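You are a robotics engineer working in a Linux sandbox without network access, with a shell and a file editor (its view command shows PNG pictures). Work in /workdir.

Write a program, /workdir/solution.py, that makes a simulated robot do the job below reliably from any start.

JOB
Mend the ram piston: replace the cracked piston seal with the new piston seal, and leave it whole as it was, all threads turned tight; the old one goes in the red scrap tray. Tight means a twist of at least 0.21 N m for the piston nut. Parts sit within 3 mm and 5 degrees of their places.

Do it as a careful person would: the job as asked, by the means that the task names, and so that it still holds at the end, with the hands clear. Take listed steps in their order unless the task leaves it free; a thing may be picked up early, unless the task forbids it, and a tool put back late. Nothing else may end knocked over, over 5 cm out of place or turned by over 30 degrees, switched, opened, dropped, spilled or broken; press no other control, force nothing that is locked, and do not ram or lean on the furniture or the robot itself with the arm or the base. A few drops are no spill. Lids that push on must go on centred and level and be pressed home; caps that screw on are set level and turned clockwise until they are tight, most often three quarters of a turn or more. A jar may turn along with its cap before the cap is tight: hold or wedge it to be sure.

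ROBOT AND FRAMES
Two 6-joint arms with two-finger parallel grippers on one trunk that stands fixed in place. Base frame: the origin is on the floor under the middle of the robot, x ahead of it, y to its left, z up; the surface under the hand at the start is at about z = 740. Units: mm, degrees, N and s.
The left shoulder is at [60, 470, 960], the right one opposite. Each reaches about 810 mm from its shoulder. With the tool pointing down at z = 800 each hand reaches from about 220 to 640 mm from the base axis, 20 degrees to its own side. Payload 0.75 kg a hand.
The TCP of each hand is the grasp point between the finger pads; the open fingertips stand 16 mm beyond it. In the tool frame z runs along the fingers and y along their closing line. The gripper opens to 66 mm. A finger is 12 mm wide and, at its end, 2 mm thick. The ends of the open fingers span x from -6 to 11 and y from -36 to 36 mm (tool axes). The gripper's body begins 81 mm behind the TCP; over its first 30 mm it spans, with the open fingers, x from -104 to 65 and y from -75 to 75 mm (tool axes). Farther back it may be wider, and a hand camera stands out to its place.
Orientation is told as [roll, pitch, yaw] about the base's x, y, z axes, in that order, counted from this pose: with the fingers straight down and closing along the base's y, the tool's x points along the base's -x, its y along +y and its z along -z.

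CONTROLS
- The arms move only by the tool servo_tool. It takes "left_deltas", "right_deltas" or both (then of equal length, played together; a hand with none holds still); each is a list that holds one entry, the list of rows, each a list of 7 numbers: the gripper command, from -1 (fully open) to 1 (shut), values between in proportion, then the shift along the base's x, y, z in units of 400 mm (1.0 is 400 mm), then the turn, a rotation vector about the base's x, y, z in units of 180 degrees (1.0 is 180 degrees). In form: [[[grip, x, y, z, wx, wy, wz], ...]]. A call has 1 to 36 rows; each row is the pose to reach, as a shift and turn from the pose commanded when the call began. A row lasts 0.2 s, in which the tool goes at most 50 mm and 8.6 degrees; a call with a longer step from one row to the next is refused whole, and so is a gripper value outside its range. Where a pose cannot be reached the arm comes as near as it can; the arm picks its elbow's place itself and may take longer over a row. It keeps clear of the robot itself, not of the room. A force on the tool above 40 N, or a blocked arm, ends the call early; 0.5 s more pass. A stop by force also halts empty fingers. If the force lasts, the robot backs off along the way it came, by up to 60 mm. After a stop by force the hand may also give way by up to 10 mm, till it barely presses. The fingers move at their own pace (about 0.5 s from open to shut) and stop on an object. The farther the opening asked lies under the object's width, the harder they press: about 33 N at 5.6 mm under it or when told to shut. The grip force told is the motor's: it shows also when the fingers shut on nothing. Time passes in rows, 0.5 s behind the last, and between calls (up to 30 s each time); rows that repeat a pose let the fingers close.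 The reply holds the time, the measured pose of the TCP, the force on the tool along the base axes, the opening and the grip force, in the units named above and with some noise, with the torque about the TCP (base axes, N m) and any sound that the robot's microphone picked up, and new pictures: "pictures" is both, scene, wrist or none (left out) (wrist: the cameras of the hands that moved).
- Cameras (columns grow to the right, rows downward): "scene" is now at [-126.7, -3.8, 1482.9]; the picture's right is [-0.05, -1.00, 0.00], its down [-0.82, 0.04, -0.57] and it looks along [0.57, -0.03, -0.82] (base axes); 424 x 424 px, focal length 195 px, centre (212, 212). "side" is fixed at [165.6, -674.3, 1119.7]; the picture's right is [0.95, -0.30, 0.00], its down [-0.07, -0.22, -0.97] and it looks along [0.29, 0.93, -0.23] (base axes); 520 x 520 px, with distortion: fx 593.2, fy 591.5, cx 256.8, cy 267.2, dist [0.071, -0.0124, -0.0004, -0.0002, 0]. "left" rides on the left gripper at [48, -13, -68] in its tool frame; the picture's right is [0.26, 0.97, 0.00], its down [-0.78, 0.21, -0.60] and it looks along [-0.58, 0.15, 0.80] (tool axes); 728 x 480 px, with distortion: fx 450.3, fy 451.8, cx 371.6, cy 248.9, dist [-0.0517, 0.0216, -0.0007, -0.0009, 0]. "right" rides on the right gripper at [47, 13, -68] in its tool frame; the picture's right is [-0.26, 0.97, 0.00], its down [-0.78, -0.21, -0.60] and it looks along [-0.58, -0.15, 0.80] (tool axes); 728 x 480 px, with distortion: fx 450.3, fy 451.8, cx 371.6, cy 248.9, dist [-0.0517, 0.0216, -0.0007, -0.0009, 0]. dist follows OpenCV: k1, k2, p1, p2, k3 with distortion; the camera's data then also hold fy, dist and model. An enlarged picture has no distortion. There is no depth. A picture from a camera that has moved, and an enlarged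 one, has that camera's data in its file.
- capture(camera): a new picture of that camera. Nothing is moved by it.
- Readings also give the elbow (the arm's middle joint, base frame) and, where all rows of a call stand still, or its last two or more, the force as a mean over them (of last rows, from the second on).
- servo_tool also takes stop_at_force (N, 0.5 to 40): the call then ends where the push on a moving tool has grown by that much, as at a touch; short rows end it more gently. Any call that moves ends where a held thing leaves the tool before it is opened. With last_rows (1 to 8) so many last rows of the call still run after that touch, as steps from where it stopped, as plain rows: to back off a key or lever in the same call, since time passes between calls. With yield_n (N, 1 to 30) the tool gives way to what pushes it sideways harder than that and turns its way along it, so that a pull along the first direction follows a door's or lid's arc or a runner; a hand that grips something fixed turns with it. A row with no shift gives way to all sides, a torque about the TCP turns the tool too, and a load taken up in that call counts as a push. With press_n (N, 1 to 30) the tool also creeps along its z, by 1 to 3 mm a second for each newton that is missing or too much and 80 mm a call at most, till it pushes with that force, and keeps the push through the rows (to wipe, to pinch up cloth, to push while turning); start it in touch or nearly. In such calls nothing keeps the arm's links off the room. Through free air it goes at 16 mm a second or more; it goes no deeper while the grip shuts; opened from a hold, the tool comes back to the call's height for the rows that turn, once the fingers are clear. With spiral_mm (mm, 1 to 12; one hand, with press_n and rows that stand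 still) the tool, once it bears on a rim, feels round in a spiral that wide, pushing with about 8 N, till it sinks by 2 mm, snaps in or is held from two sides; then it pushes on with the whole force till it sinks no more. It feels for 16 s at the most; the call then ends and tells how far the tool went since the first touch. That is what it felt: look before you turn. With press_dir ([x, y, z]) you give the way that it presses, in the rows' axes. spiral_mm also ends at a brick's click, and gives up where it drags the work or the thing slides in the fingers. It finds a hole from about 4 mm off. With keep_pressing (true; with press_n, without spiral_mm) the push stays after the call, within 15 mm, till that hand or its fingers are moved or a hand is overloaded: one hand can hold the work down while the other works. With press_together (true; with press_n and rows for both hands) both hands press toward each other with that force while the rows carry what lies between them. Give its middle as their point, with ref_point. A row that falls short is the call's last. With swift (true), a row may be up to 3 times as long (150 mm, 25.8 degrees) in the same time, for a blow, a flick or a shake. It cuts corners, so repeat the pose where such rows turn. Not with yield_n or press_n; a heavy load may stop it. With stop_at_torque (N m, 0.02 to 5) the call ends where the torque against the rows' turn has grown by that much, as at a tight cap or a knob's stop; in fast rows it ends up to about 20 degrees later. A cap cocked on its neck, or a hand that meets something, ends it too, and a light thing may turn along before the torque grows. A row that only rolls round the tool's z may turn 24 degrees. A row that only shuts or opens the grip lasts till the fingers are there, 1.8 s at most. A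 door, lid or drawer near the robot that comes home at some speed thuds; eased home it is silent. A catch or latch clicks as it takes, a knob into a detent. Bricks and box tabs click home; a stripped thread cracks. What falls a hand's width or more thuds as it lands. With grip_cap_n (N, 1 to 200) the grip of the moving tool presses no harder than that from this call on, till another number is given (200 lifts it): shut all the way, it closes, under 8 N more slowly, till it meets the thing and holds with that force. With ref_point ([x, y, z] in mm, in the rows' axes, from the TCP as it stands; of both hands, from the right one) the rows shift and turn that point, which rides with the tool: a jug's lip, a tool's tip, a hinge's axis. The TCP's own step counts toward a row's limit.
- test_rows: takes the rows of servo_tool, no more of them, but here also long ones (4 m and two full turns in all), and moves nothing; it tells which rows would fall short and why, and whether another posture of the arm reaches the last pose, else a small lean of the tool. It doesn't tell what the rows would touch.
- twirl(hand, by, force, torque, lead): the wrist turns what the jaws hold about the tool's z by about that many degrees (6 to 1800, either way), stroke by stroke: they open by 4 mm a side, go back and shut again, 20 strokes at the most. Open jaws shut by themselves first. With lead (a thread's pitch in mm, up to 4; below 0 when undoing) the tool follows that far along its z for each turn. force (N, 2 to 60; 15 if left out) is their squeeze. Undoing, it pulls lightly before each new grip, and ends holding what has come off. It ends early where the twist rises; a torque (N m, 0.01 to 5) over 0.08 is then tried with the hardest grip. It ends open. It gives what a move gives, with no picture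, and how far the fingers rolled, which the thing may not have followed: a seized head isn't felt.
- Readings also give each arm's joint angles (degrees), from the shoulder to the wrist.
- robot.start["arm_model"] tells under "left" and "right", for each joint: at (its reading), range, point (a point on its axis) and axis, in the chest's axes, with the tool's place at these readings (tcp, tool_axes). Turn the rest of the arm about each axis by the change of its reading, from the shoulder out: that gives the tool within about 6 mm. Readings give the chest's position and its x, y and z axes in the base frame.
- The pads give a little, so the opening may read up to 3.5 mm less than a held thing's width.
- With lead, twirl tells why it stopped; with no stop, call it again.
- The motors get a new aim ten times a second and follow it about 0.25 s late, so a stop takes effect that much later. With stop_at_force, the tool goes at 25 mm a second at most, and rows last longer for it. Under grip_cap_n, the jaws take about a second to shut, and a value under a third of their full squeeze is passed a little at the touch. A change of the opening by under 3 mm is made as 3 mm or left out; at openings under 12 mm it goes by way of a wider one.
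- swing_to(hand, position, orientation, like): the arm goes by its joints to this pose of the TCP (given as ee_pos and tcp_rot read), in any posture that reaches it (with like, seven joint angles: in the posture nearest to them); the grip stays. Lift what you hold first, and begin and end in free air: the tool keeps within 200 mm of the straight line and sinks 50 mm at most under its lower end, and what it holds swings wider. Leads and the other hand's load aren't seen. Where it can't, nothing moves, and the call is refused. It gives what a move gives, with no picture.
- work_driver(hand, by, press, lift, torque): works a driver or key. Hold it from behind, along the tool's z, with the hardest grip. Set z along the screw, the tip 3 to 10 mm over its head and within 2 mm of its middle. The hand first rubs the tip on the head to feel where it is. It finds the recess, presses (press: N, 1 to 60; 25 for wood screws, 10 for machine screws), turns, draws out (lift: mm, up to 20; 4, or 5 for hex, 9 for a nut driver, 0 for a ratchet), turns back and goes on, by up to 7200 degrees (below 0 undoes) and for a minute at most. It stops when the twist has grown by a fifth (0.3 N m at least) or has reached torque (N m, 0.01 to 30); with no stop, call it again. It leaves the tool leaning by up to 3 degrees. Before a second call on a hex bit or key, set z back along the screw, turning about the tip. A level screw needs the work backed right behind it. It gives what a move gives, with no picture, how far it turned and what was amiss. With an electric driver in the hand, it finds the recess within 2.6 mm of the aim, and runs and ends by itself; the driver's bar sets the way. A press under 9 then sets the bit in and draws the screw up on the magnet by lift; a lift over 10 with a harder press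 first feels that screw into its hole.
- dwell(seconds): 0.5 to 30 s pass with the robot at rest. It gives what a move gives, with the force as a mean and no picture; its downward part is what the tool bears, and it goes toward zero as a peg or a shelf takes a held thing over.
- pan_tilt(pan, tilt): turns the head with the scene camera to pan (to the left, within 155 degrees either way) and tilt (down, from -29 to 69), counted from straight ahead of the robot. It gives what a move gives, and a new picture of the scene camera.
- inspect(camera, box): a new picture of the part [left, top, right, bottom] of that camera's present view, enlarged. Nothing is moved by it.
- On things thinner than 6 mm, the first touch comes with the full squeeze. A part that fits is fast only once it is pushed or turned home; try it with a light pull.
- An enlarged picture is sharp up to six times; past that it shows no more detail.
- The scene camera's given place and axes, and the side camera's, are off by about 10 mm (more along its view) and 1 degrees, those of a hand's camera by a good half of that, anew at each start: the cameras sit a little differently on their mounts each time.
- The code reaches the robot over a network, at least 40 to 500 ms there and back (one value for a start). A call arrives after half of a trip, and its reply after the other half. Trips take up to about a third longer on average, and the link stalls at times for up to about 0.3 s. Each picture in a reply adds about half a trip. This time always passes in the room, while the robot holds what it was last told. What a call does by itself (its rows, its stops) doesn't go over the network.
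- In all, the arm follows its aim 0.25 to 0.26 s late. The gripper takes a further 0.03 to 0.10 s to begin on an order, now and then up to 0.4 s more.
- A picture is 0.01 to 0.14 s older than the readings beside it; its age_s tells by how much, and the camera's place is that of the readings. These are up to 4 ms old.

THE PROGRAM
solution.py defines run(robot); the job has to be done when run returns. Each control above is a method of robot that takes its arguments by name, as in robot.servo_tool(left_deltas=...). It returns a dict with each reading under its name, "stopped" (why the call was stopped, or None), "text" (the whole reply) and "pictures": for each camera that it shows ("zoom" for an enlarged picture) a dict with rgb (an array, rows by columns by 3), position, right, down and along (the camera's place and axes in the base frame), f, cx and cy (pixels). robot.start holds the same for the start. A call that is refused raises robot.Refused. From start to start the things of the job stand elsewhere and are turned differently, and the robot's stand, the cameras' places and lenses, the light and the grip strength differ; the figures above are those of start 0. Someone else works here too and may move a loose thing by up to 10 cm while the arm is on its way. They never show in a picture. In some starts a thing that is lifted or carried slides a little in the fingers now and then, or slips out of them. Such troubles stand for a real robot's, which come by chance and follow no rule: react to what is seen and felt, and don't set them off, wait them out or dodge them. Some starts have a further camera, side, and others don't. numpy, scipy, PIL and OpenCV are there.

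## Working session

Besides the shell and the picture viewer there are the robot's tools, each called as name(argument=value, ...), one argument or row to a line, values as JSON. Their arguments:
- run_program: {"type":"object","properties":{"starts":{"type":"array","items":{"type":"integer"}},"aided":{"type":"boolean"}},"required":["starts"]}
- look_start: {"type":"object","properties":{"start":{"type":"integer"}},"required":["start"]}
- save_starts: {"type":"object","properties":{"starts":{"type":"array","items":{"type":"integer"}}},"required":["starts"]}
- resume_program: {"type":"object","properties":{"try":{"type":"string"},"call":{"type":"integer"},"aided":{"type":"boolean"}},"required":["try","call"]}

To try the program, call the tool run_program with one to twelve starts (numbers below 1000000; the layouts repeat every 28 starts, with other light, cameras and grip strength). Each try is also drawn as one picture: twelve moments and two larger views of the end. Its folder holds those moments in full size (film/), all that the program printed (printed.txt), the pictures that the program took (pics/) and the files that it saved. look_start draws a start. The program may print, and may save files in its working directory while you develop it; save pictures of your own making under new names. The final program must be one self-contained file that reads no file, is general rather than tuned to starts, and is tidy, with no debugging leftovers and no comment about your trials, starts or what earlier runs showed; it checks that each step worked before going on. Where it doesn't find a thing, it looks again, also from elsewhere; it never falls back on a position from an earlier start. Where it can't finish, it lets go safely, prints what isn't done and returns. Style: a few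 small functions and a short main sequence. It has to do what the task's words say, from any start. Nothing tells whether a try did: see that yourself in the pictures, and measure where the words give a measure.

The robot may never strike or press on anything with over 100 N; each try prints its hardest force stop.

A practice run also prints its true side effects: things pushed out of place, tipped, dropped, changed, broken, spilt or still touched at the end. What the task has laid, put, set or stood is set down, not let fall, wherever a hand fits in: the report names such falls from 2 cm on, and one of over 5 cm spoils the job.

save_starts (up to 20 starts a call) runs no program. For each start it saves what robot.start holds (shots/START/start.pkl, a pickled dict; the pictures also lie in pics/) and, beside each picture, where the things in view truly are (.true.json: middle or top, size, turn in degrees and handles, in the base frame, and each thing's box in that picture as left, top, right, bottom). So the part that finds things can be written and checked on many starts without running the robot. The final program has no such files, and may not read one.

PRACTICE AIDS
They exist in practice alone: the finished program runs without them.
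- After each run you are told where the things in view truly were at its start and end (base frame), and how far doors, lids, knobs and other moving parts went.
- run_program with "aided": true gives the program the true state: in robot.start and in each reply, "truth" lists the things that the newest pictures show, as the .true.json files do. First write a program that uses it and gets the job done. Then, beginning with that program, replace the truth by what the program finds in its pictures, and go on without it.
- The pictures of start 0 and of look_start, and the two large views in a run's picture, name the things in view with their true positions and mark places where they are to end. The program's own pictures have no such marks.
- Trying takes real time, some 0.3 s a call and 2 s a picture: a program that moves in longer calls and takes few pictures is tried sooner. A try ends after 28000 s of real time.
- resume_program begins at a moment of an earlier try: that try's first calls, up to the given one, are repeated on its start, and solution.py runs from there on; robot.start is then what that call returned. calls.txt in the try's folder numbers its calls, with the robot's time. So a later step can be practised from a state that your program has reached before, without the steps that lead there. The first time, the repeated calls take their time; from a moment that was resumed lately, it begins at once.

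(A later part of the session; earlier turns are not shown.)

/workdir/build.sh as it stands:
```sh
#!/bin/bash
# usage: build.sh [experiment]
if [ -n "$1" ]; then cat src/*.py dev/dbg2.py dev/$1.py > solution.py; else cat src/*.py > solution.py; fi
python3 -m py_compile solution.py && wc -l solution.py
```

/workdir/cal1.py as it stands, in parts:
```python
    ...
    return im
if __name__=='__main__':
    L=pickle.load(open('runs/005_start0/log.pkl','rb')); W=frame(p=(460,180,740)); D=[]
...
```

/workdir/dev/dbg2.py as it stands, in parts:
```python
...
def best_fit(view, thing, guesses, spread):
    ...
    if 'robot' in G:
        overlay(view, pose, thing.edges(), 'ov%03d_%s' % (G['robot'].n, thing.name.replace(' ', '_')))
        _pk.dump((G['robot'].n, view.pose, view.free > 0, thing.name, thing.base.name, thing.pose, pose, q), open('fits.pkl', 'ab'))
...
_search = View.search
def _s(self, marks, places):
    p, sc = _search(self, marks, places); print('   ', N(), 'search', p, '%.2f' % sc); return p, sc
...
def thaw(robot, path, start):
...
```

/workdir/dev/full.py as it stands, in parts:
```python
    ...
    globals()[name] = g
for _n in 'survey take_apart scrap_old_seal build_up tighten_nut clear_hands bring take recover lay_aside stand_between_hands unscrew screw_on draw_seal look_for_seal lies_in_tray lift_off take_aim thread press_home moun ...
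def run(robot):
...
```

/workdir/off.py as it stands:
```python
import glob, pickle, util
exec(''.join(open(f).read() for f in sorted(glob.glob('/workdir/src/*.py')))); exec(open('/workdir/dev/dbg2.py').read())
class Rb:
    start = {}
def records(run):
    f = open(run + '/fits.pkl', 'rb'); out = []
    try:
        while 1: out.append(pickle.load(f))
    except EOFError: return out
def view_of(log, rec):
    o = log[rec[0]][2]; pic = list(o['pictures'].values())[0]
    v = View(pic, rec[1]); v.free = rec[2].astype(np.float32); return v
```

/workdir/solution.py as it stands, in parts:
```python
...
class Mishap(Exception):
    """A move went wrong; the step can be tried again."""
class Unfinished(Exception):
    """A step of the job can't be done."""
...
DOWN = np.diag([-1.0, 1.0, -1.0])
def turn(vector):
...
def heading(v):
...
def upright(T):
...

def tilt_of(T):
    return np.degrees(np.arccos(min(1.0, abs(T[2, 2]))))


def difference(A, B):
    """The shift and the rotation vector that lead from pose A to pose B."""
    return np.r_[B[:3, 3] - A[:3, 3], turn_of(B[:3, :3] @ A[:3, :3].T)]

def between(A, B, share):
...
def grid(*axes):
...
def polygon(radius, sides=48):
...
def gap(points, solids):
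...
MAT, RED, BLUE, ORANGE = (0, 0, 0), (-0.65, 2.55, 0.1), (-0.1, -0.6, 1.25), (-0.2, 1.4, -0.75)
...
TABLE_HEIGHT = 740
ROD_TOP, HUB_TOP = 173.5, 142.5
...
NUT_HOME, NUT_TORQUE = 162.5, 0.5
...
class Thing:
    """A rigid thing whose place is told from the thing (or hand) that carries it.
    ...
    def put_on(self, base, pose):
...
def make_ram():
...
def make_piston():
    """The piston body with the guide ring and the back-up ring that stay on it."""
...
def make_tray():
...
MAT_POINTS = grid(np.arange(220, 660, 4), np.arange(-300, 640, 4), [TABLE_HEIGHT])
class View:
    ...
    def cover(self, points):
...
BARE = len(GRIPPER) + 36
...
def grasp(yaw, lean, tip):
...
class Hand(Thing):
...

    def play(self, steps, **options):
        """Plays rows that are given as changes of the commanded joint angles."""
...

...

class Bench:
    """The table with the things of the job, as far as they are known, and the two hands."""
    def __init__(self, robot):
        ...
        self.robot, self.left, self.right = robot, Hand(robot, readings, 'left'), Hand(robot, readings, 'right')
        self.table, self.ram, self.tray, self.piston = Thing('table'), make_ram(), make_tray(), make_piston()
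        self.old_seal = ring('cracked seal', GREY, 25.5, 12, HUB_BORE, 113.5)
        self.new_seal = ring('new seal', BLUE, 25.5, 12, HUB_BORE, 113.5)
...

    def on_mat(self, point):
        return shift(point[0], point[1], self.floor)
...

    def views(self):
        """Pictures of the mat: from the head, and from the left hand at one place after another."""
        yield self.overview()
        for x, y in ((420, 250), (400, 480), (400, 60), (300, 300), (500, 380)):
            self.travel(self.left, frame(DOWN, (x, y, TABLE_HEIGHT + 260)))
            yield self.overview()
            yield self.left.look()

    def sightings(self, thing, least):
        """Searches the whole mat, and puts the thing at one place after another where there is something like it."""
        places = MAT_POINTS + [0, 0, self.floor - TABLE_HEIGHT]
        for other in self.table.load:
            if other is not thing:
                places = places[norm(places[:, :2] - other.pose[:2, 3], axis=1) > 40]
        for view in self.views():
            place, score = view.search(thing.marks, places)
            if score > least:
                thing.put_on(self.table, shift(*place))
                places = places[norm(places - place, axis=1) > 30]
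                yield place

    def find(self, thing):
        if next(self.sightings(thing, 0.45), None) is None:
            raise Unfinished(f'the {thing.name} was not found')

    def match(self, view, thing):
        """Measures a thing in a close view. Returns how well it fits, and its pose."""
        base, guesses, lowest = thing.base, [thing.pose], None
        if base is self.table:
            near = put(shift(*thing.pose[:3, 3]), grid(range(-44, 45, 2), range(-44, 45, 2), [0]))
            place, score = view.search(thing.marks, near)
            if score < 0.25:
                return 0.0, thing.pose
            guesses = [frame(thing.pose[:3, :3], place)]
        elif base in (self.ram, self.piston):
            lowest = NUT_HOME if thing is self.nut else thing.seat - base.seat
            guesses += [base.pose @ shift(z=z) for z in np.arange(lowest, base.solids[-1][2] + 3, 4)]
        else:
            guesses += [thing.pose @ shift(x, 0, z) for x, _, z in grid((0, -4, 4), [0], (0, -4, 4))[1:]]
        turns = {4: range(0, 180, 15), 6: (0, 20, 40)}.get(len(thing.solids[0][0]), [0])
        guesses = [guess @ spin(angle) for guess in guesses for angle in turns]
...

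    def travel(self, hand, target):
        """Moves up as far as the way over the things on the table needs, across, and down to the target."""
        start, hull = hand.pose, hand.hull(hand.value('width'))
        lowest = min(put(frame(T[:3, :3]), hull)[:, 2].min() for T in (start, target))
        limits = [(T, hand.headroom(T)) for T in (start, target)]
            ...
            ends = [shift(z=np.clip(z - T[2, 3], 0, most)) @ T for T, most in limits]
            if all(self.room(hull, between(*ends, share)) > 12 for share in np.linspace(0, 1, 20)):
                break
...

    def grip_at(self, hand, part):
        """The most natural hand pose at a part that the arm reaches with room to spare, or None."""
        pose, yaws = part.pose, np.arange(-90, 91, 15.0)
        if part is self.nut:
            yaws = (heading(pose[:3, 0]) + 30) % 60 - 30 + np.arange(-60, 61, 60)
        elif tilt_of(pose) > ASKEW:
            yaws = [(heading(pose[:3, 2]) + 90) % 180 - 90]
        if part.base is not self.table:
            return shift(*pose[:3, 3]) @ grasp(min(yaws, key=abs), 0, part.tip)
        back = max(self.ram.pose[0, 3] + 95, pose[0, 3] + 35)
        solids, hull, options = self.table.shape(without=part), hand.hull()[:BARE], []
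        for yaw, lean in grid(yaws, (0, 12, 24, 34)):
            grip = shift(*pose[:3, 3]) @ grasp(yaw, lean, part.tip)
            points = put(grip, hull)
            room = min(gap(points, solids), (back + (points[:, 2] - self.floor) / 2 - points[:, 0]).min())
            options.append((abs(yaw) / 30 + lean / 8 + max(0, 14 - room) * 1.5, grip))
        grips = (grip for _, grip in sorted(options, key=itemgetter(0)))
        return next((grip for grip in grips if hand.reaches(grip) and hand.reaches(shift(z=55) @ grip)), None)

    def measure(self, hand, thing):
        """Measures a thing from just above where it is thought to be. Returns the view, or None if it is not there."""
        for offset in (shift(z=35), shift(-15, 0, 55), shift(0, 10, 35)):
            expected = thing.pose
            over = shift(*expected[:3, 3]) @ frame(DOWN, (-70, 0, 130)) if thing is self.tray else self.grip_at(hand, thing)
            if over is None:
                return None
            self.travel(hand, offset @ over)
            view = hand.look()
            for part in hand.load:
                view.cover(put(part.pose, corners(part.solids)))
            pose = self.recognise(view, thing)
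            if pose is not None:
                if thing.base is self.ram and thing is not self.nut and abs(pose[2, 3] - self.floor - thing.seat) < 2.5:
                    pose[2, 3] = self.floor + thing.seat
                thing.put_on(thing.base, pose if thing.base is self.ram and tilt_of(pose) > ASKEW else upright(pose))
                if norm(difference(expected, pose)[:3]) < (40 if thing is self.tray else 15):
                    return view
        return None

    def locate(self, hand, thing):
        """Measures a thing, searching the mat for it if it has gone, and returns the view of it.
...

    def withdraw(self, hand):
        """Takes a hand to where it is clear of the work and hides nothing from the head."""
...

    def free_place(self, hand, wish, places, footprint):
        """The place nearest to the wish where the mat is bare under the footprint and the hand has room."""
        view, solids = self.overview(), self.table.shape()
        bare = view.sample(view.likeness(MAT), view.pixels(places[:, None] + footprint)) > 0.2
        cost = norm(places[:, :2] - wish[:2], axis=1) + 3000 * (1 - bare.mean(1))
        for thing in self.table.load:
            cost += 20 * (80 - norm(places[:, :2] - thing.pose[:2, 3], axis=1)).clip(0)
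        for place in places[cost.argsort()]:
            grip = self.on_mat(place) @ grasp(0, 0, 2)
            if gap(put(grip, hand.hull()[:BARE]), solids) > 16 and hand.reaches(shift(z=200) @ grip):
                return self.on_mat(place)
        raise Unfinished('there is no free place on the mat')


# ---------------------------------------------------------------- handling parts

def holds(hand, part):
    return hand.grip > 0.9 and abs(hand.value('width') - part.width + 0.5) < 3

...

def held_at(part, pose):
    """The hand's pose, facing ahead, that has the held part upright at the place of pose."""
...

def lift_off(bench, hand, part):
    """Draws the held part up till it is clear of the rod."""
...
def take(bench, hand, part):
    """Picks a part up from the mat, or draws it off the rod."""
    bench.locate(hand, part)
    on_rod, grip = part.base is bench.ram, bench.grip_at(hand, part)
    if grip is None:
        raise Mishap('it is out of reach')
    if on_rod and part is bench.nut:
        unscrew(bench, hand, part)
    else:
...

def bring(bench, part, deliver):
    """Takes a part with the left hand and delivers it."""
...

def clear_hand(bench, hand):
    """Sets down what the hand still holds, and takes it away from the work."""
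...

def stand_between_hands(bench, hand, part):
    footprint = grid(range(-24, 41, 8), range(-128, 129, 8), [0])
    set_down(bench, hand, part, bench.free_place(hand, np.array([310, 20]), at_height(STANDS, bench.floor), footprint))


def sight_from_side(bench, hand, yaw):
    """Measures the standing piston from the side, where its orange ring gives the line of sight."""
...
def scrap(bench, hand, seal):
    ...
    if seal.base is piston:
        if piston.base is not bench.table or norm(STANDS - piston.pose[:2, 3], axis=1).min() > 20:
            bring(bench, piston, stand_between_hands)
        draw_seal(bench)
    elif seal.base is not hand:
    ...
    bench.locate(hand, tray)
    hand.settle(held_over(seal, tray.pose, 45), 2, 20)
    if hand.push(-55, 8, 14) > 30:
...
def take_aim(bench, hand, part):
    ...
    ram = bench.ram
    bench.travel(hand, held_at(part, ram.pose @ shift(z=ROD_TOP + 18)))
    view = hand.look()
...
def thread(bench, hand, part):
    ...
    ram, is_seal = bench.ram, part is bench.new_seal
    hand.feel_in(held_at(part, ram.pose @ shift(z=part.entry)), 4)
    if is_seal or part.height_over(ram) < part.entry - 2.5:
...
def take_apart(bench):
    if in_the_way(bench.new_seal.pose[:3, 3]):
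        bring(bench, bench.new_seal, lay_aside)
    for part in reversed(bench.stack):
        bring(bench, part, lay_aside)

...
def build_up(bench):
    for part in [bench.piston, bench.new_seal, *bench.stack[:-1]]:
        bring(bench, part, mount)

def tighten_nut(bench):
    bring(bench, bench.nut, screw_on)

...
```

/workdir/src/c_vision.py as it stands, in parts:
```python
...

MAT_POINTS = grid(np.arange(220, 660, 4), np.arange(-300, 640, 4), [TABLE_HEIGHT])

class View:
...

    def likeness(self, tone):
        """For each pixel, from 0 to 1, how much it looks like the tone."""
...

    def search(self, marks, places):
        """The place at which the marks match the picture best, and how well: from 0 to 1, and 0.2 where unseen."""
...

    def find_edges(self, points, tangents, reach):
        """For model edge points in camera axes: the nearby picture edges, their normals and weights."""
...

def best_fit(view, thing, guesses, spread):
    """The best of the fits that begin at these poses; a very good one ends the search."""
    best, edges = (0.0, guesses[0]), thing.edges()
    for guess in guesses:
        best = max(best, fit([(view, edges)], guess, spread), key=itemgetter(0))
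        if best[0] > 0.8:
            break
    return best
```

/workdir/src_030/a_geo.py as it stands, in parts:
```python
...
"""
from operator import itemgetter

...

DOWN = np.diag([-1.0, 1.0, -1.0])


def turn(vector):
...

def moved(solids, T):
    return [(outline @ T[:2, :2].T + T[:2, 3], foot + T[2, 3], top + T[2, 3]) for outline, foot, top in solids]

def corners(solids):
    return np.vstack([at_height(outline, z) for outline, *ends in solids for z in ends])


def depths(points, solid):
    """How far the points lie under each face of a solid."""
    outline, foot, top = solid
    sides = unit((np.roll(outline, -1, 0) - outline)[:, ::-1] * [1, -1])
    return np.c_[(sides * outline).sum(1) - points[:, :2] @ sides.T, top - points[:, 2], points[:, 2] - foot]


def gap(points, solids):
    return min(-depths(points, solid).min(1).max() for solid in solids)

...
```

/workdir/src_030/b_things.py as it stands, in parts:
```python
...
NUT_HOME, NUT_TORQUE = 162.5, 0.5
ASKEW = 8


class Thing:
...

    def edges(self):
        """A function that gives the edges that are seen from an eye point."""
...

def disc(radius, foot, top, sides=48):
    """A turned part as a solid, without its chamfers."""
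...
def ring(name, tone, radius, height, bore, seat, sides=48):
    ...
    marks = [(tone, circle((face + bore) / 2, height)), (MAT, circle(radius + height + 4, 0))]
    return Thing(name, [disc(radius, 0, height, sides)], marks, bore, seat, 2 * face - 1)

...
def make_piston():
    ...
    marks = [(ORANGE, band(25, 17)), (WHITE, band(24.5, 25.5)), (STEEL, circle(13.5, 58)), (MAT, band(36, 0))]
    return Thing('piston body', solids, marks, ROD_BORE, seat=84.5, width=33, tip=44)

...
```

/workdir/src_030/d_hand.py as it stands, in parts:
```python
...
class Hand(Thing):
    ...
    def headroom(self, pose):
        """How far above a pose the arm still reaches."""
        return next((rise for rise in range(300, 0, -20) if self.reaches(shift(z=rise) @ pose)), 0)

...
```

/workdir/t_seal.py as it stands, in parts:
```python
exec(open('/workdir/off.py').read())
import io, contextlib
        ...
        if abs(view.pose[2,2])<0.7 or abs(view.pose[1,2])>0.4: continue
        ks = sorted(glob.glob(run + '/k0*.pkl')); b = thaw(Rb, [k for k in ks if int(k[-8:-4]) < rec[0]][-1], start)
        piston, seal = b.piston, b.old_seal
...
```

```bash
cd /workdir && show(){ grep -m1 -B$3 -A$4 "$2" runs/031_start$1/printed.txt | grep -v "truth\|KEEP" | cut -c1-175; echo ------; }; show 108 "did not slide" 11 10; show 124 "did not slide" 11 12; cat calls.py
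```

```text
>> #463 t 767 take_aim back-up ring
    #466 fit back-up ring on left q 0.49 [456.3 179.6 935.9] [ 0.8 -2.4 -1.7] moved [-1.  -1.2  4.6] tilt 2.5
    #466 fit ram on table q 0.71 [456.1 181.4 741.1] [ 0.2  0.6 -0.8] moved [-0.1  0.4 -0. ] tilt 0.6
>> #466 t 774 thread back-up ring
    #469 l settle(3) miss [-0.6  0.3 -0.8  0.   0.1  0.3] [462.6 180.6 904.1] [-1.   2.2 -0.3] F [-1.2, 0.6, 2.0] Tz 0.02 w 48.0
    #479 l feel_in(13) miss [-1.3  0.3 -0.3  0.2  0.2  1. ] [462.8 180.9 898.6] [-0.8  2.6 -1. ] F [-3.5, 2.0, 10.0] Tz -0.16 w 48.0
>> #480 t 795 lift_off back-up ring
    #485 l push(5) 40.7 -> -1.2 [464.6 181.9 940.5] [-1.   2.4 -0.8] F [4.8, -3.5, -0.7] Tz 0.05 w 48.0
back-up ring: it did not slide down; trying again
>> #485 t 803 recover back-up ring
>> #486 t 804 mount back-up ring
>> #486 t 804 take_aim back-up ring
    #489 fit back-up ring on left q 0.33 [458.6 183.  938.1] [ 0.2  2.4 -1.6] moved [-0.4 -0.5  5.4] tilt 2.4
>> #489 t 808 lay_aside back-up ring
    #492 l settle(1) miss [-0.2 -0.4  0.2 -0.1 -0.1  0.2] [373.  330.8 769.6] [ 0.1  0.1 -0.2] F [0.1, -0.6, 0.1] Tz 0.05 w 48.0
    #495 l push(3) -30.0 -> 20.9 [373.2 330.2 760.5] [-0.1 -0.2 -0.3] F [-4.1, 0.9, 7.4] Tz 0.07 w 48.0
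    #497 l jaws(1) 66.0 [374.1 330.8 760.5] [-0.1 -0.3 -0.3] F [0.8, -0.5, 0.9] Tz -0.01 w 66.0
------
>> #331 t 556 take_aim piston body
    #334 fit piston body on left q 0.67 [458.6 180.8 935.4] [-0.7  1.1 -3.1] moved [ 1.6 -1.   0.9] tilt 1.3
    #334 fit ram on table q 0.92 [457.3 180.1 742.5] [ 0.   0.1 -0.6] moved [-0.  -0.3  0.2] tilt 0.1
>> #334 t 563 thread piston body
    #342 l settle(8) miss [ 0.6 -0.3  0.1 -0.1 -0.1 -0.3] [457.6 180.  979.7] [ 0.5 -1.4  0.3] F [-2.6, 1.1, -4.9] Tz 0.01 w 33.6
    #350 l feel_in(16) miss [-1.3  0.4  4.6 -0.2 -0.5 -0. ] [459.6 179.2 970.2] [ 0.9 -0.6  0. ] F [-3.0, 2.9, -3.8] Tz -0.1 w 33.6
    #357 l push(7) -87.4 -> 75.8 [460.8 179.8 958.6] [ 0.6 -1.  -0.7] F [0.2, 0.8, 11.0] Tz -0.23 w 33.6
>> #358 t 597 lift_off piston body
    #362 l push(4) 26.1 -> -0.7 [462.  179.  985.5] [ 0.3 -1.2 -1.1] F [1.2, 0.4, -5.1] Tz -0.05 w 33.6
piston body: it did not slide down; trying again
>> #362 t 604 recover piston body
>> #363 t 605 mount piston body
>> #363 t 605 take_aim piston body
    #366 l settle(1) miss [ 1.6 -0.  -1.6 -0.2 -0.1  0.2] [456.7 179.6 994.4] [ 0.9 -1.  -0.2] F [-2.6, 2.1, -5.7] Tz 0.0 w 33.6
    #367 fit piston body on left q 0.66 [451.4 180.4 936.6] [ 0.3  4.7 -4.6] moved [-4.4  0.2  0.8] tilt 4.7
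    #367 fit ram on table q 0.00 [457.6 180.  742.5] [ 0.   0.  -0.6] moved [0. 0. 0.] tilt 0.0
>> #367 t 610 thread piston body
    #371 l settle(4) miss [ 0.2  0.1 -0.3 -0.1  0.1 -0.1] [457.8 179.6 979.6] [ 0.2 -6.2  0.1] F [1.0, -0.7, -3.4] Tz -0.09 w 33.6
    #380 l feel_in(13) miss [ 0.2  0.   6.4 -0.5 -0.7  0. ] [457.9 179.6 967.9] [ 1.  -5.  -0.1] F [-5.1, 4.0, -3.3] Tz -0.05 w 33.6
    #398 l push(18) -85.6 -> 1.8 [458.1 181.2 884.1] [ 0.9 -5.2  0.2] F [1.7, 0.3, 11.8] Tz -0.04 w 33.6
------
import sys; sys.path.insert(0,'/workdir'); import util, numpy as np
log=util.load('runs/'+sys.argv[1]); side=sys.argv[4] if len(sys.argv)>4 else 'left'
for i in range(int(sys.argv[2]),int(sys.argv[3])+1):
    n,k,o=log[i]
    if side+'_ee_pos' not in o: print(i,n); continue
    d=k.get(side+'_deltas'); last=np.round(np.array(d[0][-1][1:])*np.repeat([400,180],3),1).tolist() if d else ''
    print(i,'t%.0f'%o['time_s'],len(d[0]) if d else n,last,{a:b for a,b in k.items() if 'deltas' not in a} or '','->',o[side+'_ee_pos'],o[side+'_tcp_rot'],'F',o[side+'_ft_force'],'T',o[side+'_torque'],'w',o[side+'_width'],
      [l for l in o['text'].split('\n') if not l.startswith(('left_','right_','chest','head','time_s','left joints','right joints'))] or '')
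```

```bash
cd /workdir && python3 calls.py 031_start103 119 121 | cut -c1-700; python3 calls.py 031_start123 131 133 | cut -c1-700;  python3 calls.py 031_start111 465 467 | cut -c1-500; cat dev/res.py; cat mm.py
```

```text
119 t197 3 [0.0, 0.0, 0.0, 0.0, 0.0, 0.0]  -> [452.9, 62.2, 760.7] [2.7, 1.1, 0.7] F [4.4, -4.2, 0.0] T [0.0, 0.05, -0.04] w 65.7 
120 t200 13 [-3.8, 3.9, 188.2, -0.0, 0.0, -0.0]  -> [453.1, 60.8, 941.6] [2.9, 1.2, 1.2] F [3.7, -4.2, -0.7] T [0.08, 0.02, 0.05] w 65.7 ['left hand out of reach, approached as far as the arm can: row 13 (row 13: the arm is stretched; short by 6.0 mm and 0.0 degrees)']
121 t202 4 [-2.7, 2.8, 6.2, -0.0, 0.0, 0.0]  -> [448.8, 65.2, 944.6] [3.6, 1.8, 1.2] F [0.4, -1.2, -1.4] T [0.09, 0.03, 0.05] w 65.7 
131 t233 4 [-0.2, 0.1, 8.4, 0.0, -0.0, -0.0]  -> [464.1, 184.0, 952.6] [1.6, 1.3, -0.1] F [0.4, 0.3, -2.5] T [0.06, -0.02, 0.0] w 47.2 
132 t235 7 [-25.0, -130.5, -0.1, 0.0, 0.1, 0.1]  -> [440.0, 50.2, 959.8] [1.5, 0.7, -0.2] F [-1.5, 2.2, 0.1] T [-0.07, 0.0, -0.05] w 47.2 
133 t236 13 [18.4, -16.0, -185.0, 0.5, 0.4, 0.2]  -> [441.6, 48.3, 952.6] [1.5, 0.7, -0.2] F [0.0, 0.2, -0.4] T [-0.01, 0.04, -0.04] w 47.2 ['left hand out of reach, approached as far as the arm can: row 1 (row 1: the arm is stretched; short by 8.0 mm and 0.0 degrees)']
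465 t826 4 [-1.0, -0.9, -0.5, -0.2, 0.2, 0.1]  -> [373.0, 360.3, 761.6] [2.0, -3.7, 0.2] F [2.6, 0.0, -1.6] T [-0.01, 0.07, -0.02] w 65.9 
466 t827 3 [0.0, 0.0, 0.0, 0.0, 0.0, 0.0]  -> [372.1, 360.7, 762.3] [2.0, -3.5, 0.3] F [-2.2, 0.0, 2.6] T [0.02, 0.04, 0.06] w 49.3 ['stops so far: 1, the hardest at 40 N', 'stopped in row 1 (left hand): the force on the tool passed its limit at 40 N (the readings are from after the stop); the commanded pose is now the measured one']
467 t828 3 [0.0, 0.0, 0.0, 0.0, 0.0, 0.0]  -> [373.5, 361.1, 762.2] [2.2, -3.9, 0.0] F [-0.6, 0.6, 0.6] T [0.03, 0.07, -0.02] w 65.6 ['stops so far: 1, the hardest at 40 N']

def run(robot):
    robot = Logged(robot); b = thaw(robot, PATH, START)
    try: REST(b)
    finally: keep('end', b); clear_hands(b)
import sys,os
from PIL import Image,ImageDraw
out=sys.argv[1]; n=int(sys.argv[2]); sc=float(sys.argv[3]); fs=sys.argv[4:]
ims=[Image.open(f).convert('RGB') for f in fs]
ims=[im.resize((int(im.width*sc),int(im.height*sc)),Image.LANCZOS) for im in ims]
w=max(i.width for i in ims); h=max(i.height for i in ims)
M=Image.new('RGB',(w*n,h*((len(ims)+n-1)//n)))
for i,im in enumerate(ims):
    ImageDraw.Draw(im).text((5,5),os.path.basename(fs[i]),fill=(255,255,0)); M.paste(im,((i%n)*w,(i//n)*h))
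M.save(out)
```

```bash
cd /workdir && cp -r src src_031 && python3 - <<'E'
def sub(path, old, new):
    s = open(path).read(); assert s.count(old) == 1, (path, old, s.count(old)); open(path, 'w').write(s.replace(old, new))
def cut(path, a, b, new):
    s = open(path).read(); i, j = s.index(a), (s.index(b) if b else len(s)); assert i < j; open(path, 'w').write(s[:i] + new + s[j:])
a, b, c, d, e, f = ['src/%s.py' % n for n in 'a_geo b_things c_vision d_hand e_bench f_job'.split()]

sub(a, 'from operator import itemgetter', 'from functools import lru_cache\nfrom operator import itemgetter')
sub(a, 'DOWN = np.diag([-1.0, 1.0, -1.0])\n', 'DOWN = np.diag([-1.0, 1.0, -1.0])\nASKEW = 8\n')
cut(a, 'def moved(solids', 'def depths(', '''def corners(solids):
    return np.vstack([at_height(outline, z) for outline, *ends in solids for z in ends])


def moved(solids, T):
    """The solids at a pose, or one that encloses them where the pose is askew."""
    if solids and tilt_of(T) > ASKEW:
        points = put(T, corners(solids))
        return [(cv2.convexHull(points[:, :2].round(1).astype(np.float32))[:, 0], points[:, 2].min(), points[:, 2].max())]
    return [(outline @ T[:2, :2].T + T[:2, 3], foot + T[2, 3], top + T[2, 3]) for outline, foot, top in solids]


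''')

sub(b, 'ASKEW = 8\n', "ROBOT_STAND = (rectangle(166, 650), 0, 825)\n")
cut(b, '    def edges(self):', 'def disc(', '''    def resting(self, R):
        """The pose in which it rests on the origin when it is turned by R."""
        points = corners(self.solids) @ R.T
        return frame(R, -np.r_[points[:, :2].mean(0), points[:, 2].min()])

    def edges(self, pose):
        """A function that gives the edges that are seen from an eye point, when it stands about at this pose."""
        solids, around = self.shape(), moved(self.base.shape(without=self), self.base.pose)
        screens = [solid for solid in around if norm(solid[0].mean(0) - pose[:2, 3]) < 160]

        def seen_from(eye):
            edges = np.vstack([outline_edges(solid, eye) for solid in solids])
            edges = edges[~hidden(edges[:, :3], eye, solids)]
            if self.bore and eye[2] > self.solids[-1][2] + 20:
                edges = np.r_[edges, bore_edges(self.bore, self.solids[0][1] + 0.3, self.solids[-1][2] - 0.3, eye)]
            return edges[~hidden(put(pose, edges[:, :3]), put(pose, eye), screens)]

        return seen_from


''')
sub(b, 'seat, 2 * face - 1)', 'seat, 2 * face)')
sub(b, 'width=33, tip=44', 'width=34, tip=44')

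sub(c, 'np.arange(220, 660, 4)', 'np.arange(180, 660, 4)')
sub(c, '    def likeness(self, tone):', '    @lru_cache(8)\n    def likeness(self, tone):')
cut(c, '    def search(self', '    def find_edges', '''    def search(self, marks, places, unseen=0.2):
        """The place at which the marks match the picture best, and how well, from 0 to 1."""
        score = np.ones(len(places))
        for tone, points in marks:
            pixels = self.pixels(places[:, None] + points)
            score *= unseen + self.sample((self.likeness(tone) - unseen) * self.free, pixels).mean(1)
        return places[score.argmax()], abs(score.max()) ** (1 / len(marks))

''')
cut(c, 'def best_fit(', None, '''def best_fit(view, thing, guesses, spread):
    """The best of the fits that begin at these poses; a very good one ends the search."""
    best, turns = (0.0, thing.pose), {4: range(0, 180, 15), 6: (0, 20, 40)}.get(len(thing.solids[0][0]), [0])
    for guess in (guess @ spin(angle) for guess in guesses for angle in turns):
        best = max(best, fit([(view, thing.edges(guess))], guess, spread), key=itemgetter(0))
        if best[0] > 0.8:
            break
    return best
''')
sub(d, 'if self.reaches(shift(z=rise) @ pose)), 0)', 'if self.reaches(shift(z=rise + 20) @ pose)), 0)')
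E
grep -n "best_fit" src/*.py
```

```text
src/c_vision.py:113:def best_fit(view, thing, guesses, spread):
src/e_bench.py:76:        quality, pose = best_fit(view, thing, guesses, [8, 8, 6, 2.5, 2.5, 8])
src/e_bench.py:80:            cocked = best_fit(view, thing, guesses, [8, 8, 6, 15, 15, 8])
src/f_job.py:201:    quality, pose = best_fit(view, piston, guesses, [8, 8, 8, 4, 4, 4])
src/f_job.py:333:    quality, pose = best_fit(view, ram, [ram.pose], [6, 6, 4, 2, 2, 2])
src/f_job.py:403:        ram.put_on(bench.table, upright(left.level(best_fit(left.look(), ram, [ram.pose], [9, 9, 9, 4, 4, 4])[1])))
```

```bash
cd /workdir && cat > ed.py <<'E'
def sub(path, old, new):
    s = open(path).read(); assert s.count(old) == 1, (path, old, s.count(old)); open(path, 'w').write(s.replace(old, new))
def cut(path, a, b, new):
    s = open(path).read(); i = s.index(a); j = s.index(b, i) if b else len(s); assert i < j; open(path, 'w').write(s[:i] + new + s[j:])
a, b, c, d, e, f = ['/workdir/src/%s.py' % n for n in 'a_geo b_things c_vision d_hand e_bench f_job'.split()]
E
python3 - <<'E'
exec(open('/workdir/ed.py').read())
cut(c, 'def best_fit(', None, '''def best_fit(view, thing, guesses, spread):
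    """The best of the fits that begin at these poses; a very good one ends the search."""
    best = 0.0, thing.pose
    for guess in guesses:
        best = max(best, fit([(view, thing.edges(guess))], guess, spread), key=itemgetter(0))
        if best[0] > 0.8:
            break
    return best
''')
sub(e, '''        self.table, self.ram, self.tray, self.piston = Thing('table'), make_ram(), make_tray(), make_piston()
''', '''        self.table = Thing('table', [ROBOT_STAND])
        self.ram, self.tray, self.piston = make_ram(), make_tray(), make_piston()
''')
sub(e, '''    def on_mat(self, point):''', '''    def other(self, hand):
        return self.right if hand is self.left else self.left

    def on_mat(self, point):''')
cut(e, '    def views(self):', '    def travel(', '''    def views(self):
        """Pictures of the mat: from the head, and from the left hand at one place after another."""
        yield self.overview()
        for x, y, lean in LOOKOUTS:
            self.travel(self.left, self.on_mat((x, y)) @ grasp(0, lean, 220))
            yield self.overview()
            yield self.left.look()

    def apart(self, thing, places, distance):
        """Which places are farther than the distance from all else that is on the table."""
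        others = np.reshape([other.pose[:2, 3] for other in self.table.load if other is not thing], (-1, 1, 2))
        return (norm(places[:, :2] - others, axis=2) > distance).all(0)

    def sightings(self, thing, least):
        """Searches the whole mat, and puts the thing at one place after another where there is something like it."""
        places, solids = MAT_POINTS + [0, 0, self.floor - TABLE_HEIGHT], self.table.shape(without=thing)
        places = places[self.apart(thing, places, 36)]
        for view in self.views():
            place, score = view.search(thing.marks, places[~hidden(places + [0, 0, 12], view.pose[:3, 3], solids)], 0)
            thing.put_on(self.table, shift(*place))
            pose = thing.pose if score > least else self.recognise(view, thing)
            if pose is not None:
                thing.put_on(self.table, straightened(pose))
                places = places[norm(places - place, axis=1) > 30]
                yield place

    def find(self, thing):
        if next(self.sightings(thing, 0.45), None) is None:
            raise Unfinished(f'the {thing.name} was not found')

    def spot(self, view, thing, R):
        """How well, and at which pose near its last one, the tones of a thing that is turned by R show on the mat."""
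        rest = thing.resting(R)
        near = put(self.on_mat(thing.pose[:3, 3]), grid(range(-44, 45, 2), range(-44, 45, 2), [0]))
        place, score = view.search([(tone, put(rest, points)) for tone, points in thing.marks], near)
        return score, shift(*place) @ rest

    def usual_poses(self, view, thing):
        base = thing.base
        if base is self.table:
            score, pose = self.spot(view, thing, np.eye(3))
            return [pose @ spin(heading(thing.pose[:3, 0])), thing.pose] if score > 0.25 else []
        if isinstance(base, Hand):
            return [thing.pose @ shift(*step) for step in grid((0, -4, 4), [0], (0, -4, 4))]
        heights = np.arange(self.lowest(thing), base.solids[-1][2] + 3, 4)
        return [thing.pose] + [base.pose @ shift(z=z) for z in heights]

    def odd_poses(self, view, thing):
        """Poses of a part that has cocked on its post, or that leans or lies on its side on the mat."""
        if thing.base in (self.ram, self.piston):
            entry = thing.base.pose @ shift(z=thing.entry - thing.base.seat - 4)
            return [entry @ frame(turn([*axis, 0])) for axis in polygon(22, 12)]
        if thing.base is not self.table or not thing.bore:
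            return []
        spots = [self.spot(view, thing, turn([0, 0, way]) @ turn([0, slope, 0]))
                 for slope, way in grid((20, 40, 65, 90), range(0, 360, 20))]
        return [pose for score, pose in sorted(spots, key=itemgetter(0), reverse=True)[:24] if score > 0.4]

    def lowest(self, part):
        return NUT_HOME if part is self.nut else part.seat - part.base.seat

    def match(self, view, thing):
        """Measures a thing in a close view. Returns how well it fits, and its pose."""
        turns = {4: range(0, 180, 15), 6: (0, 20, 40)}.get(len(thing.solids[0][0]), [0])

        def fitted(poses, tilt):
            guesses = [pose @ spin(angle) for pose in poses for angle in turns]
            quality, pose = best_fit(view, thing, guesses, [8, 8, 6, tilt, tilt, 8])
            if thing.base in (self.ram, self.piston):
                quality *= (inv(thing.base.pose) @ pose)[2, 3] > self.lowest(thing) - 5
            elif thing.base is self.table:
                quality *= self.apart(thing, pose[None, :3, 3], 20)[0]
            return quality, pose

        usual = fitted(self.usual_poses(view, thing), 2.5)
        odd = fitted(self.odd_poses(view, thing), 15) if usual[0] < 0.6 else usual
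        return odd if odd[0] > 0.6 else usual

    def recognise(self, view, thing):
        """The pose of a thing in a close view, or None if it is not there."""
        quality, pose = self.match(view, thing)
        return pose if quality > (0.4 if isinstance(thing.base, Hand) else 0.5) else None

''')
sub(e, '''        start, hull = hand.pose, hand.hull(hand.value('width'))
''', '''        start, hull, solids = hand.pose, hand.hull(hand.value('width')), self.table.shape()
''')
sub(e, "if all(self.room(hull, between(*ends, share)) > 12 for", "if all(gap(put(between(*ends, share), hull), solids) > 12 for")
cut(e, '    def grip_at(', '    def withdraw(', '''    def grip_at(self, hand, part):
        """The most natural hand pose at a part that the arm reaches with room to spare, or None."""
        pose, yaws, tip = part.pose, np.arange(-90, 91, 15.0), part.tip
        centre, flats = shift(*pose[:3, 3]), heading(pose[:3, 0])
        if tilt_of(pose) > ASKEW:
            yaws, tip = [(heading(pose[:3, 2]) + 90) % 180 - 90], -2
            centre = shift(*put(pose, [0, 0, (part.tip + part.solids[-1][2]) / 2]))
        elif part is self.nut:
            yaws += (flats + 7.5) % 15 - 7.5

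        def awkwardness(yaw):
            return abs(yaw) / 30 + (part is self.nut) * abs((yaw - flats + 30) % 60 - 30) / 4

        if part.base is not self.table:
            return centre @ grasp(min(yaws, key=awkwardness), 0, tip)
        back = max(self.ram.pose[0, 3] + 95, pose[0, 3] + 35)
        solids, hull, options = self.table.shape(without=part), hand.hull()[:BARE], []
        for yaw, lean in grid(yaws, (0, 12, 24, 34, -12, -24, -34)):
            grip = centre @ grasp(yaw, lean, tip)
            points, slant = put(grip, hull), np.degrees(np.arccos(np.clip(-grip[:3, 2] @ pose[:3, 2], -1, 1)))
            room = min(gap(points, solids), (back + (points[:, 2] - self.floor) / 2 - points[:, 0]).min())
            options.append((awkwardness(yaw) + slant / 8 + 50 * (slant > 100) + max(0, 14 - room) * 1.5, grip))
        grips = (grip for _, grip in sorted(options, key=itemgetter(0)))
        return next((grip for grip in grips if hand.reaches(grip) and hand.reaches(shift(z=55) @ grip)), None)

    def measure(self, hand, thing):
        """Measures a thing from just above where it is thought to be. Returns the view, or None if it is not there."""
        for offset in (shift(z=35), shift(-15, 0, 55), shift(0, 10, 35)):
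            expected = thing.pose
            over = shift(*expected[:3, 3]) @ frame(DOWN, (-70, 0, 130)) if thing is self.tray else self.grip_at(hand, thing)
            if over is None:
                return None
            self.travel(hand, offset @ over)
            view = hand.look()
            for part in hand.load:
                view.cover(put(part.pose, corners(part.solids)))
            pose = self.recognise(view, thing)
            if pose is not None:
                if thing.base is self.ram and thing is not self.nut and abs(pose[2, 3] - self.floor - thing.seat) < 2.5:
                    pose[2, 3] = self.floor + thing.seat
                thing.put_on(thing.base, straightened(pose) if thing.bore else upright(pose))
                if norm(difference(expected, pose)[:3]) < (40 if thing is self.tray else 15):
                    return view
        return None

    def locate(self, hand, thing):
        """Measures a thing, searching the mat for it if it has gone, and returns the view of it.

        A part that was on the rod and is seen nowhere else is taken to be there still.
        """
        view, base, pose = self.measure(hand, thing), thing.base, thing.pose
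        sightings = self.sightings(thing, 0.5)
        while view is None:
            self.withdraw(hand)
            if next(sightings, None) is None:
                if base is self.table:
                    raise Unfinished(f'the {thing.name} was not found')
                return thing.put_on(base, pose)
            self.withdraw(self.left)
            if self.grip_at(hand, thing) is None:
                view = self.measure(self.other(hand), thing)
                self.withdraw(self.other(hand))
            else:
                view = self.measure(hand, thing)
        return view

''')
cut(e, '    def free_place(', None, '''    def free_place(self, hand, wish, places, footprint):
        """The pose that sets the held part down nearest to the wish, on bare mat and with room for the hand."""
        view, solids, hull = self.overview(), self.table.shape(), hand.hull()[:BARE]
        bare = view.sample(view.likeness(MAT), view.pixels(places[:, None] + footprint)) > 0.2
        cost = norm(places[:, :2] - wish[:2], axis=1) + 3000 * (1 - bare.mean(1))
        for thing in self.table.load:
            cost += 20 * (80 - norm(places[:, :2] - thing.pose[:2, 3], axis=1)).clip(0)
        for place in map(self.on_mat, places[cost.argsort()]):
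            upright_grip = place @ grasp(0, 0, 2)
            if gap(put(upright_grip, hull), solids) > 16 and hand.reaches(shift(z=220) @ upright_grip):
                for pose in (place @ spin(yaw) @ hand.setting_down() for yaw in (0, -90, 90)):
                    if gap(put(pose, hull), solids) > 12 and hand.reaches(pose) and hand.reaches(shift(z=60) @ pose):
                        return pose
        raise Unfinished('there is no free place on the mat')
''')
sub(e, "class Bench:", '''# Where the left hand looks from in a search: x, y and its lean.
LOOKOUTS = (380, 250, -20), (260, 100, -30), (380, 480, -20), (270, 400, -30), (380, 20, 0), (480, 300, 0)


class Bench:''')
sub(a, '''def tilt_of(T):
    return np.degrees(np.arccos(min(1.0, abs(T[2, 2]))))
''', '''def tilt_of(T):
    return np.degrees(np.arccos(min(1.0, abs(T[2, 2]))))


def straightened(T):
    return T if tilt_of(T) > ASKEW else upright(T)
''')
sub(d, '''    def play(self, steps''', '''    def holding_at(self, pose):
        """The hand's pose, facing ahead, that has the held part upright at the place of pose."""
        grip = inv(self.load[0].place)
        return shift(*pose[:3, 3]) @ spin(90 - heading(grip[:3, 1])) @ grip

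    def setting_down(self):
        """The hand's pose that rests the held part on the origin, level enough to settle on its foot."""
        part = self.load[0]
        slant = tilt_of(part.place)
        grip = between(frame(DOWN), self.holding_at(np.eye(4)), np.clip(slant - 28, 0, 40 + part.tip / 2) / max(slant, 1))
        return part.resting((grip @ part.place)[:3, :3]) @ inv(part.place)

    def play(self, steps''')

sub(f, "abs(hand.value('width') - part.width + 0.5) < 3", "abs(hand.value('width') - part.width) < 4.5")
cut(f, 'def held_at(', 'def lift_off(', '')
sub(f, '''    bench.locate(hand, part)
    on_rod, grip = part.base is bench.ram, bench.grip_at(hand, part)
    if grip is None:
        raise Mishap('it is out of reach')
''', '''    bench.locate(hand, part)
    on_rod, grip = part.base is bench.ram, bench.grip_at(hand, part)
    if grip is None:
        hand_over(bench, bench.other(hand), part)
        raise Mishap('it was out of reach')
''')
cut(f, 'def bring(', 'def clear_hand(', '''def bring(bench, hand, part, deliver):
    """Takes a part and delivers it."""
    def step(bench, hand, part):
        if part.base is not hand:
            take(bench, hand, part)
        deliver(bench, hand, part)

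    persist(bench, hand, part, step)


def set_down(bench, hand, part, wish, places, footprint):
    bench.travel(hand, shift(z=14) @ bench.free_place(hand, wish, at_height(places, bench.floor), footprint))
    hand.push(-30, 7, step=14)
    let_go(hand, part, bench.table)
    part.put_on(bench.table, bench.on_mat(part.pose[:3, 3]) @ spin(heading(part.pose[:3, 0])))


def lay_aside(bench, hand, part):
    """Lays a part on the mat near the ram, leaving room for the work with both hands."""
    places = grid(range(290, 501, 10), range(-280, 571, 10))
    set_down(bench, hand, part, bench.ram.pose[:3, 3], places[~in_the_way(places)], FOOTPRINT)


def lay_between_hands(bench, hand, part):
    set_down(bench, hand, part, np.array([310, 0]), grid(range(260, 401, 10), range(-60, 61, 10)), FOOTPRINT)


def hand_over(bench, helper, part):
    """Has the other hand bring a part to where both reach it."""
    if bench.grip_at(helper, part) is not None:
        bench.withdraw(bench.other(helper))
        bring(bench, helper, part, lay_between_hands)
        bench.withdraw(helper)


''')
sub(f, "def holds(hand, part):", '''FOOTPRINT = grid(range(-24, 41, 8), range(-56, 57, 8), [0])


def holds(hand, part):''')
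cut(f, 'def stand_between_hands', 'def sight_from_side', '''def stand_between_hands(bench, hand, part):
    set_down(bench, hand, part, np.array([310, 20]), STANDS, FOOTPRINT * [1, 2.3, 1])


''')
sub(f, '''        if piston.base is not bench.table or norm(STANDS - piston.pose[:2, 3], axis=1).min() > 20:
            bring(bench, piston, stand_between_hands)
''', '''        if tilt_of(piston.pose) > ASKEW or norm(STANDS - piston.pose[:2, 3], axis=1).min() > 20:
            bring(bench, bench.left, piston, stand_between_hands)
''')
sub(f, "hand.settle(held_over(seal, tray.pose, 45), 2, 20)", "hand.settle(shift(*tray.pose[:3, 3] + [0, 0, 45]) @ hand.setting_down(), 2, 20)")
sub(f, "held_at(part, ram.pose @ shift(z=ROD_TOP + 18))", "hand.holding_at(ram.pose @ shift(z=ROD_TOP + 18))")
sub(f, "held_at(part, ram.pose @ shift(z=part.entry))", "hand.holding_at(ram.pose @ shift(z=part.entry))")
s = open(f).read()
for x in ('bench.new_seal, lay_aside', 'part, lay_aside', 'part, mount', 'bench.nut, screw_on'):
    assert s.count('bring(bench, ' + x) == 1, x
    s = s.replace('bring(bench, ' + x, 'bring(bench, bench.left, ' + x)
open(f, 'w').write(s)
E
sed -i 's/overlay(view, pose, thing.edges()/overlay(view, pose, thing.edges(pose)/; s/def _s(self, marks, places):/def _s(self, marks, places, *a):/; s/p, sc = _search(self, marks, places); print(.*$/p, sc = _search(self, marks, places, *a)\n    if len(places) != 2025: print("   ", N(), "search", p, "%.2f" % sc)\n    return p, sc/' dev/dbg2.py
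sed -i 's/look_for_seal lies_in_tray/hand_over lay_between_hands look_for_seal lies_in_tray/' dev/full.py
grep -n "held_at\|held_over\|\.room(" src/*.py; ./build.sh full; python3 -m pyflakes solution.py 2>&1 | head
```

```text
1425 solution.py
python3.13: No module named pyflakes
```

```bash
cd /workdir && nproc && cat > t_reg.py <<'E'
exec(open('/workdir/off.py').read())
import sys, io, contextlib, time
def bench_at(run, n, log):
    ks = [k for k in sorted(glob.glob(run + '/k0*.pkl')) if int(k[-8:-4]) < n]
    if not ks: return None
    return thaw(Rb, ks[-1], 0)
def things(b): return {t.name: t for t in list(vars(b).values()) + b.stack if isinstance(t, Thing)}
if __name__ == '__main__':
  for run in sys.argv[1:]:
    log = util.load(run); seen = set(); cnt = 0; dq = []
    for rec in records(run):
        n, vp, free, name, base, believed, pose, q = rec
        if (n, name) in seen or name == 'ram' or abs(vp[2, 2]) < 0.5: continue
        seen.add((n, name))
        b = bench_at(run, n, log)
        if b is None: continue
        T = things(b); th = T[name]
        if base == 'ram' or base == 'left':
            pass
        th.put_on(T[base], believed)
        view = view_of(log, rec)
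        t0 = time.time()
        with contextlib.redirect_stdout(io.StringIO()): q2, p2 = b.match(view, th)
        d = difference(pose, p2); cnt += 1; dq.append(q2 - q)
        if norm(d[:3]) > 1.0 or abs(q2 - q) > 0.08: print(run[-8:], n, name, base, 'q %.2f -> %.2f' % (q, q2), d[:3], 'tilt %.1f -> %.1f' % (tilt_of(pose), tilt_of(p2)), '%.1fs' % (time.time() - t0))
    print(run, cnt, 'mean dq %.3f' % np.mean(dq))
E
for s in 103 108 111 124; do (OMP_NUM_THREADS=1 python3 t_reg.py runs/031_start$s > /tmp/reg$s.txt 2>&1 &) ; done; sleep 75; cat /tmp/reg1*.txt
```

```text
2
start103 312 scrap tray table q 0.71 -> 0.65 [-8.4  9.1 21.3] tilt 3.4 -> 2.4 1.6s
start103 528 guide ring ram q 0.94 -> 0.84 [ 0.2  0.1 -0.3] tilt 0.5 -> 2.2 0.0s
start103 533 end plate table q 0.55 -> 0.81 [-0.5 -0.2 -9. ] tilt 0.5 -> 2.2 0.1s
runs/031_start103 34 mean dq 0.003
start108 287 scrap tray table q 0.78 -> 0.83 [  8.4   5.8 -11.8] tilt 2.3 -> 4.1 0.9s
start108 306 scrap tray table q 0.80 -> 0.76 [-4.7  2.5  6.5] tilt 0.9 -> 2.8 1.5s
start108 355 piston body ram q 0.62 -> 0.78 [-0.4  0.3 -0.5] tilt 2.1 -> 0.4 2.4s
start108 362 new seal table q 0.16 -> 0.90 [  8.6 -10.8  -5.7] tilt 1.9 -> 2.0 0.8s
start108 364 new seal table q 0.14 -> 0.85 [ 1.8 -9.1 -2.7] tilt 0.3 -> 1.6 1.1s
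start108 435 new seal ram q 0.74 -> 0.75 [-0.8 -0.   0.7] tilt 0.7 -> 0.4 0.5s
start108 566 end plate table q 0.46 -> 0.87 [-1.4 -0.2 -6.9] tilt 2.4 -> 2.6 0.1s
runs/031_start108 39 mean dq 0.051
start111 320 scrap tray table q 0.67 -> 0.81 [-6.   5.7  8. ] tilt 3.0 -> 0.9 0.9s
runs/031_start111 32 mean dq 0.006
start124 295 scrap tray table q 0.78 -> 0.86 [  8.6   6.  -11.2] tilt 1.4 -> 4.4 0.9s
start124 313 scrap tray table q 0.78 -> 0.78 [-4.4  3.   6.2] tilt 1.2 -> 1.7 1.7s
start124 469 new seal ram q 0.89 -> 0.81 [-0.1  0.  -0.1] tilt 0.5 -> 0.5 0.1s
start124 668 piston nut ram q 0.89 -> 0.81 [0.1 0.1 0.2] tilt 2.0 -> 1.1 0.2s
runs/031_start124 32 mean dq -0.007
```

```bash
cd /workdir && grep -h "fit scrap tray" runs/031_start1*/printed.txt | cut -c1-120; python3 mm.py t.png 2 0.9 runs/031_start108/ov287_scrap_tray.jpg runs/031_start108/ov306_scrap_tray.jpg runs/031_start103/ov312_scrap_tray.jpg runs/031_start111/ov320_scrap_tray.jpg; cat shots/0/pics/*scene*.true.json | python3 -c "
import json,sys
for t in json.load(sys.stdin) if 0 else []: pass
" ; grep -h -A12 "red scrap tray" shots/0/pics/*scene*.true.json | tr -d '\n ' | cut -c1-600
```

```text
    #291 fit scrap tray on table q 0.72 [ 455.6 -133.9  732.3] [-3.6  5.3  3.6] moved [ -4.4 -41.9  -7.4] tilt 6.3
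    #293 fit scrap tray on table q 0.68 [ 456.6 -133.2  719.7] [-0.7 -1.8  3.1] moved [  1.    0.7 -12.5] tilt 1.9
    #312 fit scrap tray on table q 0.71 [ 468.9 -136.2  711.9] [-3.4  0.1  2.9] moved [12.4 -3.1 -7.8] tilt 3.4
    #279 fit scrap tray on table q 0.63 [ 455.7 -114.4  733.4] [1.9 0.2 1.3] moved [-20.3  -6.4  -5.8] tilt 1.9
    #299 fit scrap tray on table q 0.77 [ 459.6 -115.3  730.1] [-0.6  3.  -0.8] moved [ 3.9 -0.8 -3.4] tilt 3.1
    #300 fit scrap tray on table q 0.45 [ 467.8 -119.6  748. ] [-5.8 -3.3 92.6] moved [  7.8 -23.6   8.6] tilt 6.0
    #302 fit scrap tray on table q 0.62 [ 457.2 -127.4  728.1] [-1.7 -1.9  3.3] moved [ -2.8 -31.4 -11.4] tilt 2.6
    #321 fit scrap tray on table q 0.61 [ 457.2 -126.3  725.3] [-3.7  4.1  2.6] moved [ 0.   1.1 -2.7] tilt 5.5
    #287 fit scrap tray on table q 0.78 [ 462.9 -112.4  733.9] [-1.1  2.   0.2] moved [ -5.1 -16.4  -6.3] tilt 2.3
    #306 fit scrap tray on table q 0.80 [ 468.  -114.8  727.9] [-0.7 -0.6  0.4] moved [ 5.1 -2.5 -6. ] tilt 0.9
    #273 fit scrap tray on table q 0.69 [ 465.8 -105.4  733.6] [-1.4  0.9  2.7] moved [ 1.8 14.6 -7.4] tilt 1.6
    #291 fit scrap tray on table q 0.78 [ 471.3 -109.7  730.1] [-1.4 -1.4  2.9] moved [ 5.5 -4.3 -3.5] tilt 2.0
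    #302 fit scrap tray on table q 0.80 [ 464.2 -156.2  732.7] [ 0.7  1.  -0.2] moved [ 8.2  3.8 -8.3] tilt 1.2
    #320 fit scrap tray on table q 0.67 [ 470.6 -162.3  724.8] [ 1.  -2.9 -0.1] moved [ 6.4 -6.1 -7.9] tilt 3.0
    #283 fit scrap tray on table q 0.68 [ 462.4 -123.8  734.8] [-0.7  2.7  0.9] moved [ 2.4 -7.8 -5.3] tilt 2.8
    #301 fit scrap tray on table q 0.71 [ 464.1 -125.2  733.1] [-3.6  1.5 -1.6] moved [ 1.7 -1.4 -1.7] tilt 3.9
    #293 fit scrap tray on table q 0.67 [ 456.2 -101.1  729.9] [-0.5  0.1  3.3] moved [ -7.8  10.9 -12.3] tilt 0.5
    #313 fit scrap tray on table q 0.81 [ 460.1 -103.1  729.6] [-0.4  3.3  3.6] moved [ 4.  -2.  -0.3] tilt 3.4
    #294 fit scrap tray on table q 0.81 [ 460.6 -113.9  730.9] [-1.7  2.6  1.6] moved [ -7.4 -13.9  -9.4] tilt 3.1
    #314 fit scrap tray on table q 0.79 [ 463.6 -114.   727.7] [-2.   1.4  1.4] moved [ 3.  -0.1 -3.2] tilt 2.5
    #295 fit scrap tray on table q 0.78 [ 463.1 -110.3  736.3] [ 0.1  1.4 -1.7] moved [ -0.9 -10.3  -6.1] tilt 1.4
    #313 fit scrap tray on table q 0.78 [ 468.1 -113.2  730.8] [ 0.1 -1.2 -1.8] moved [ 5.1 -2.9 -5.5] tilt 1.2
    #278 fit scrap tray on table q 0.74 [461.  -97.9 734.1] [4.  1.1 0.5] moved [-3.  14.1 -6.2] tilt 4.1
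    #297 fit scrap tray on table q 0.73 [ 465.6 -102.5  728. ] [ 2.7 -0.7 -1.1] moved [ 4.6 -4.6 -6. ] tilt 2.8
{"time_s":0.0,"things":[{"name":"pistonbody","centre":[460.0,180.0,854.0],"size":[48.0,48.0,58.0],"yaw":-90.0,"tilt":0,"foot_top_z":[825.0,883.0]},{"name":"guidering","centre":[460.0,180.0,842.0],"size":[50.0,50.0,10.0],"yaw":-90.0,"tilt":0,"foot_top_z":[837.0,847.0]},{"name":"back-upring","centre":[460.0,180.0,850.0],"size":[49.0,49.0,7.0],"yaw":-90.0,"tilt":0,"foot_top_z":[847.0,854.0]},{"name":"newpistonseal","centre":[544.0,334.0,746.0],"size":[51.0,51.0,12.0],"yaw":-79.0,"tilt":0,"foot_top_z":[740.0,752.0],"box":[127,184,138,193]},{"name":"back-upring","centre":[460.0,180.0,869.0],"size":
```

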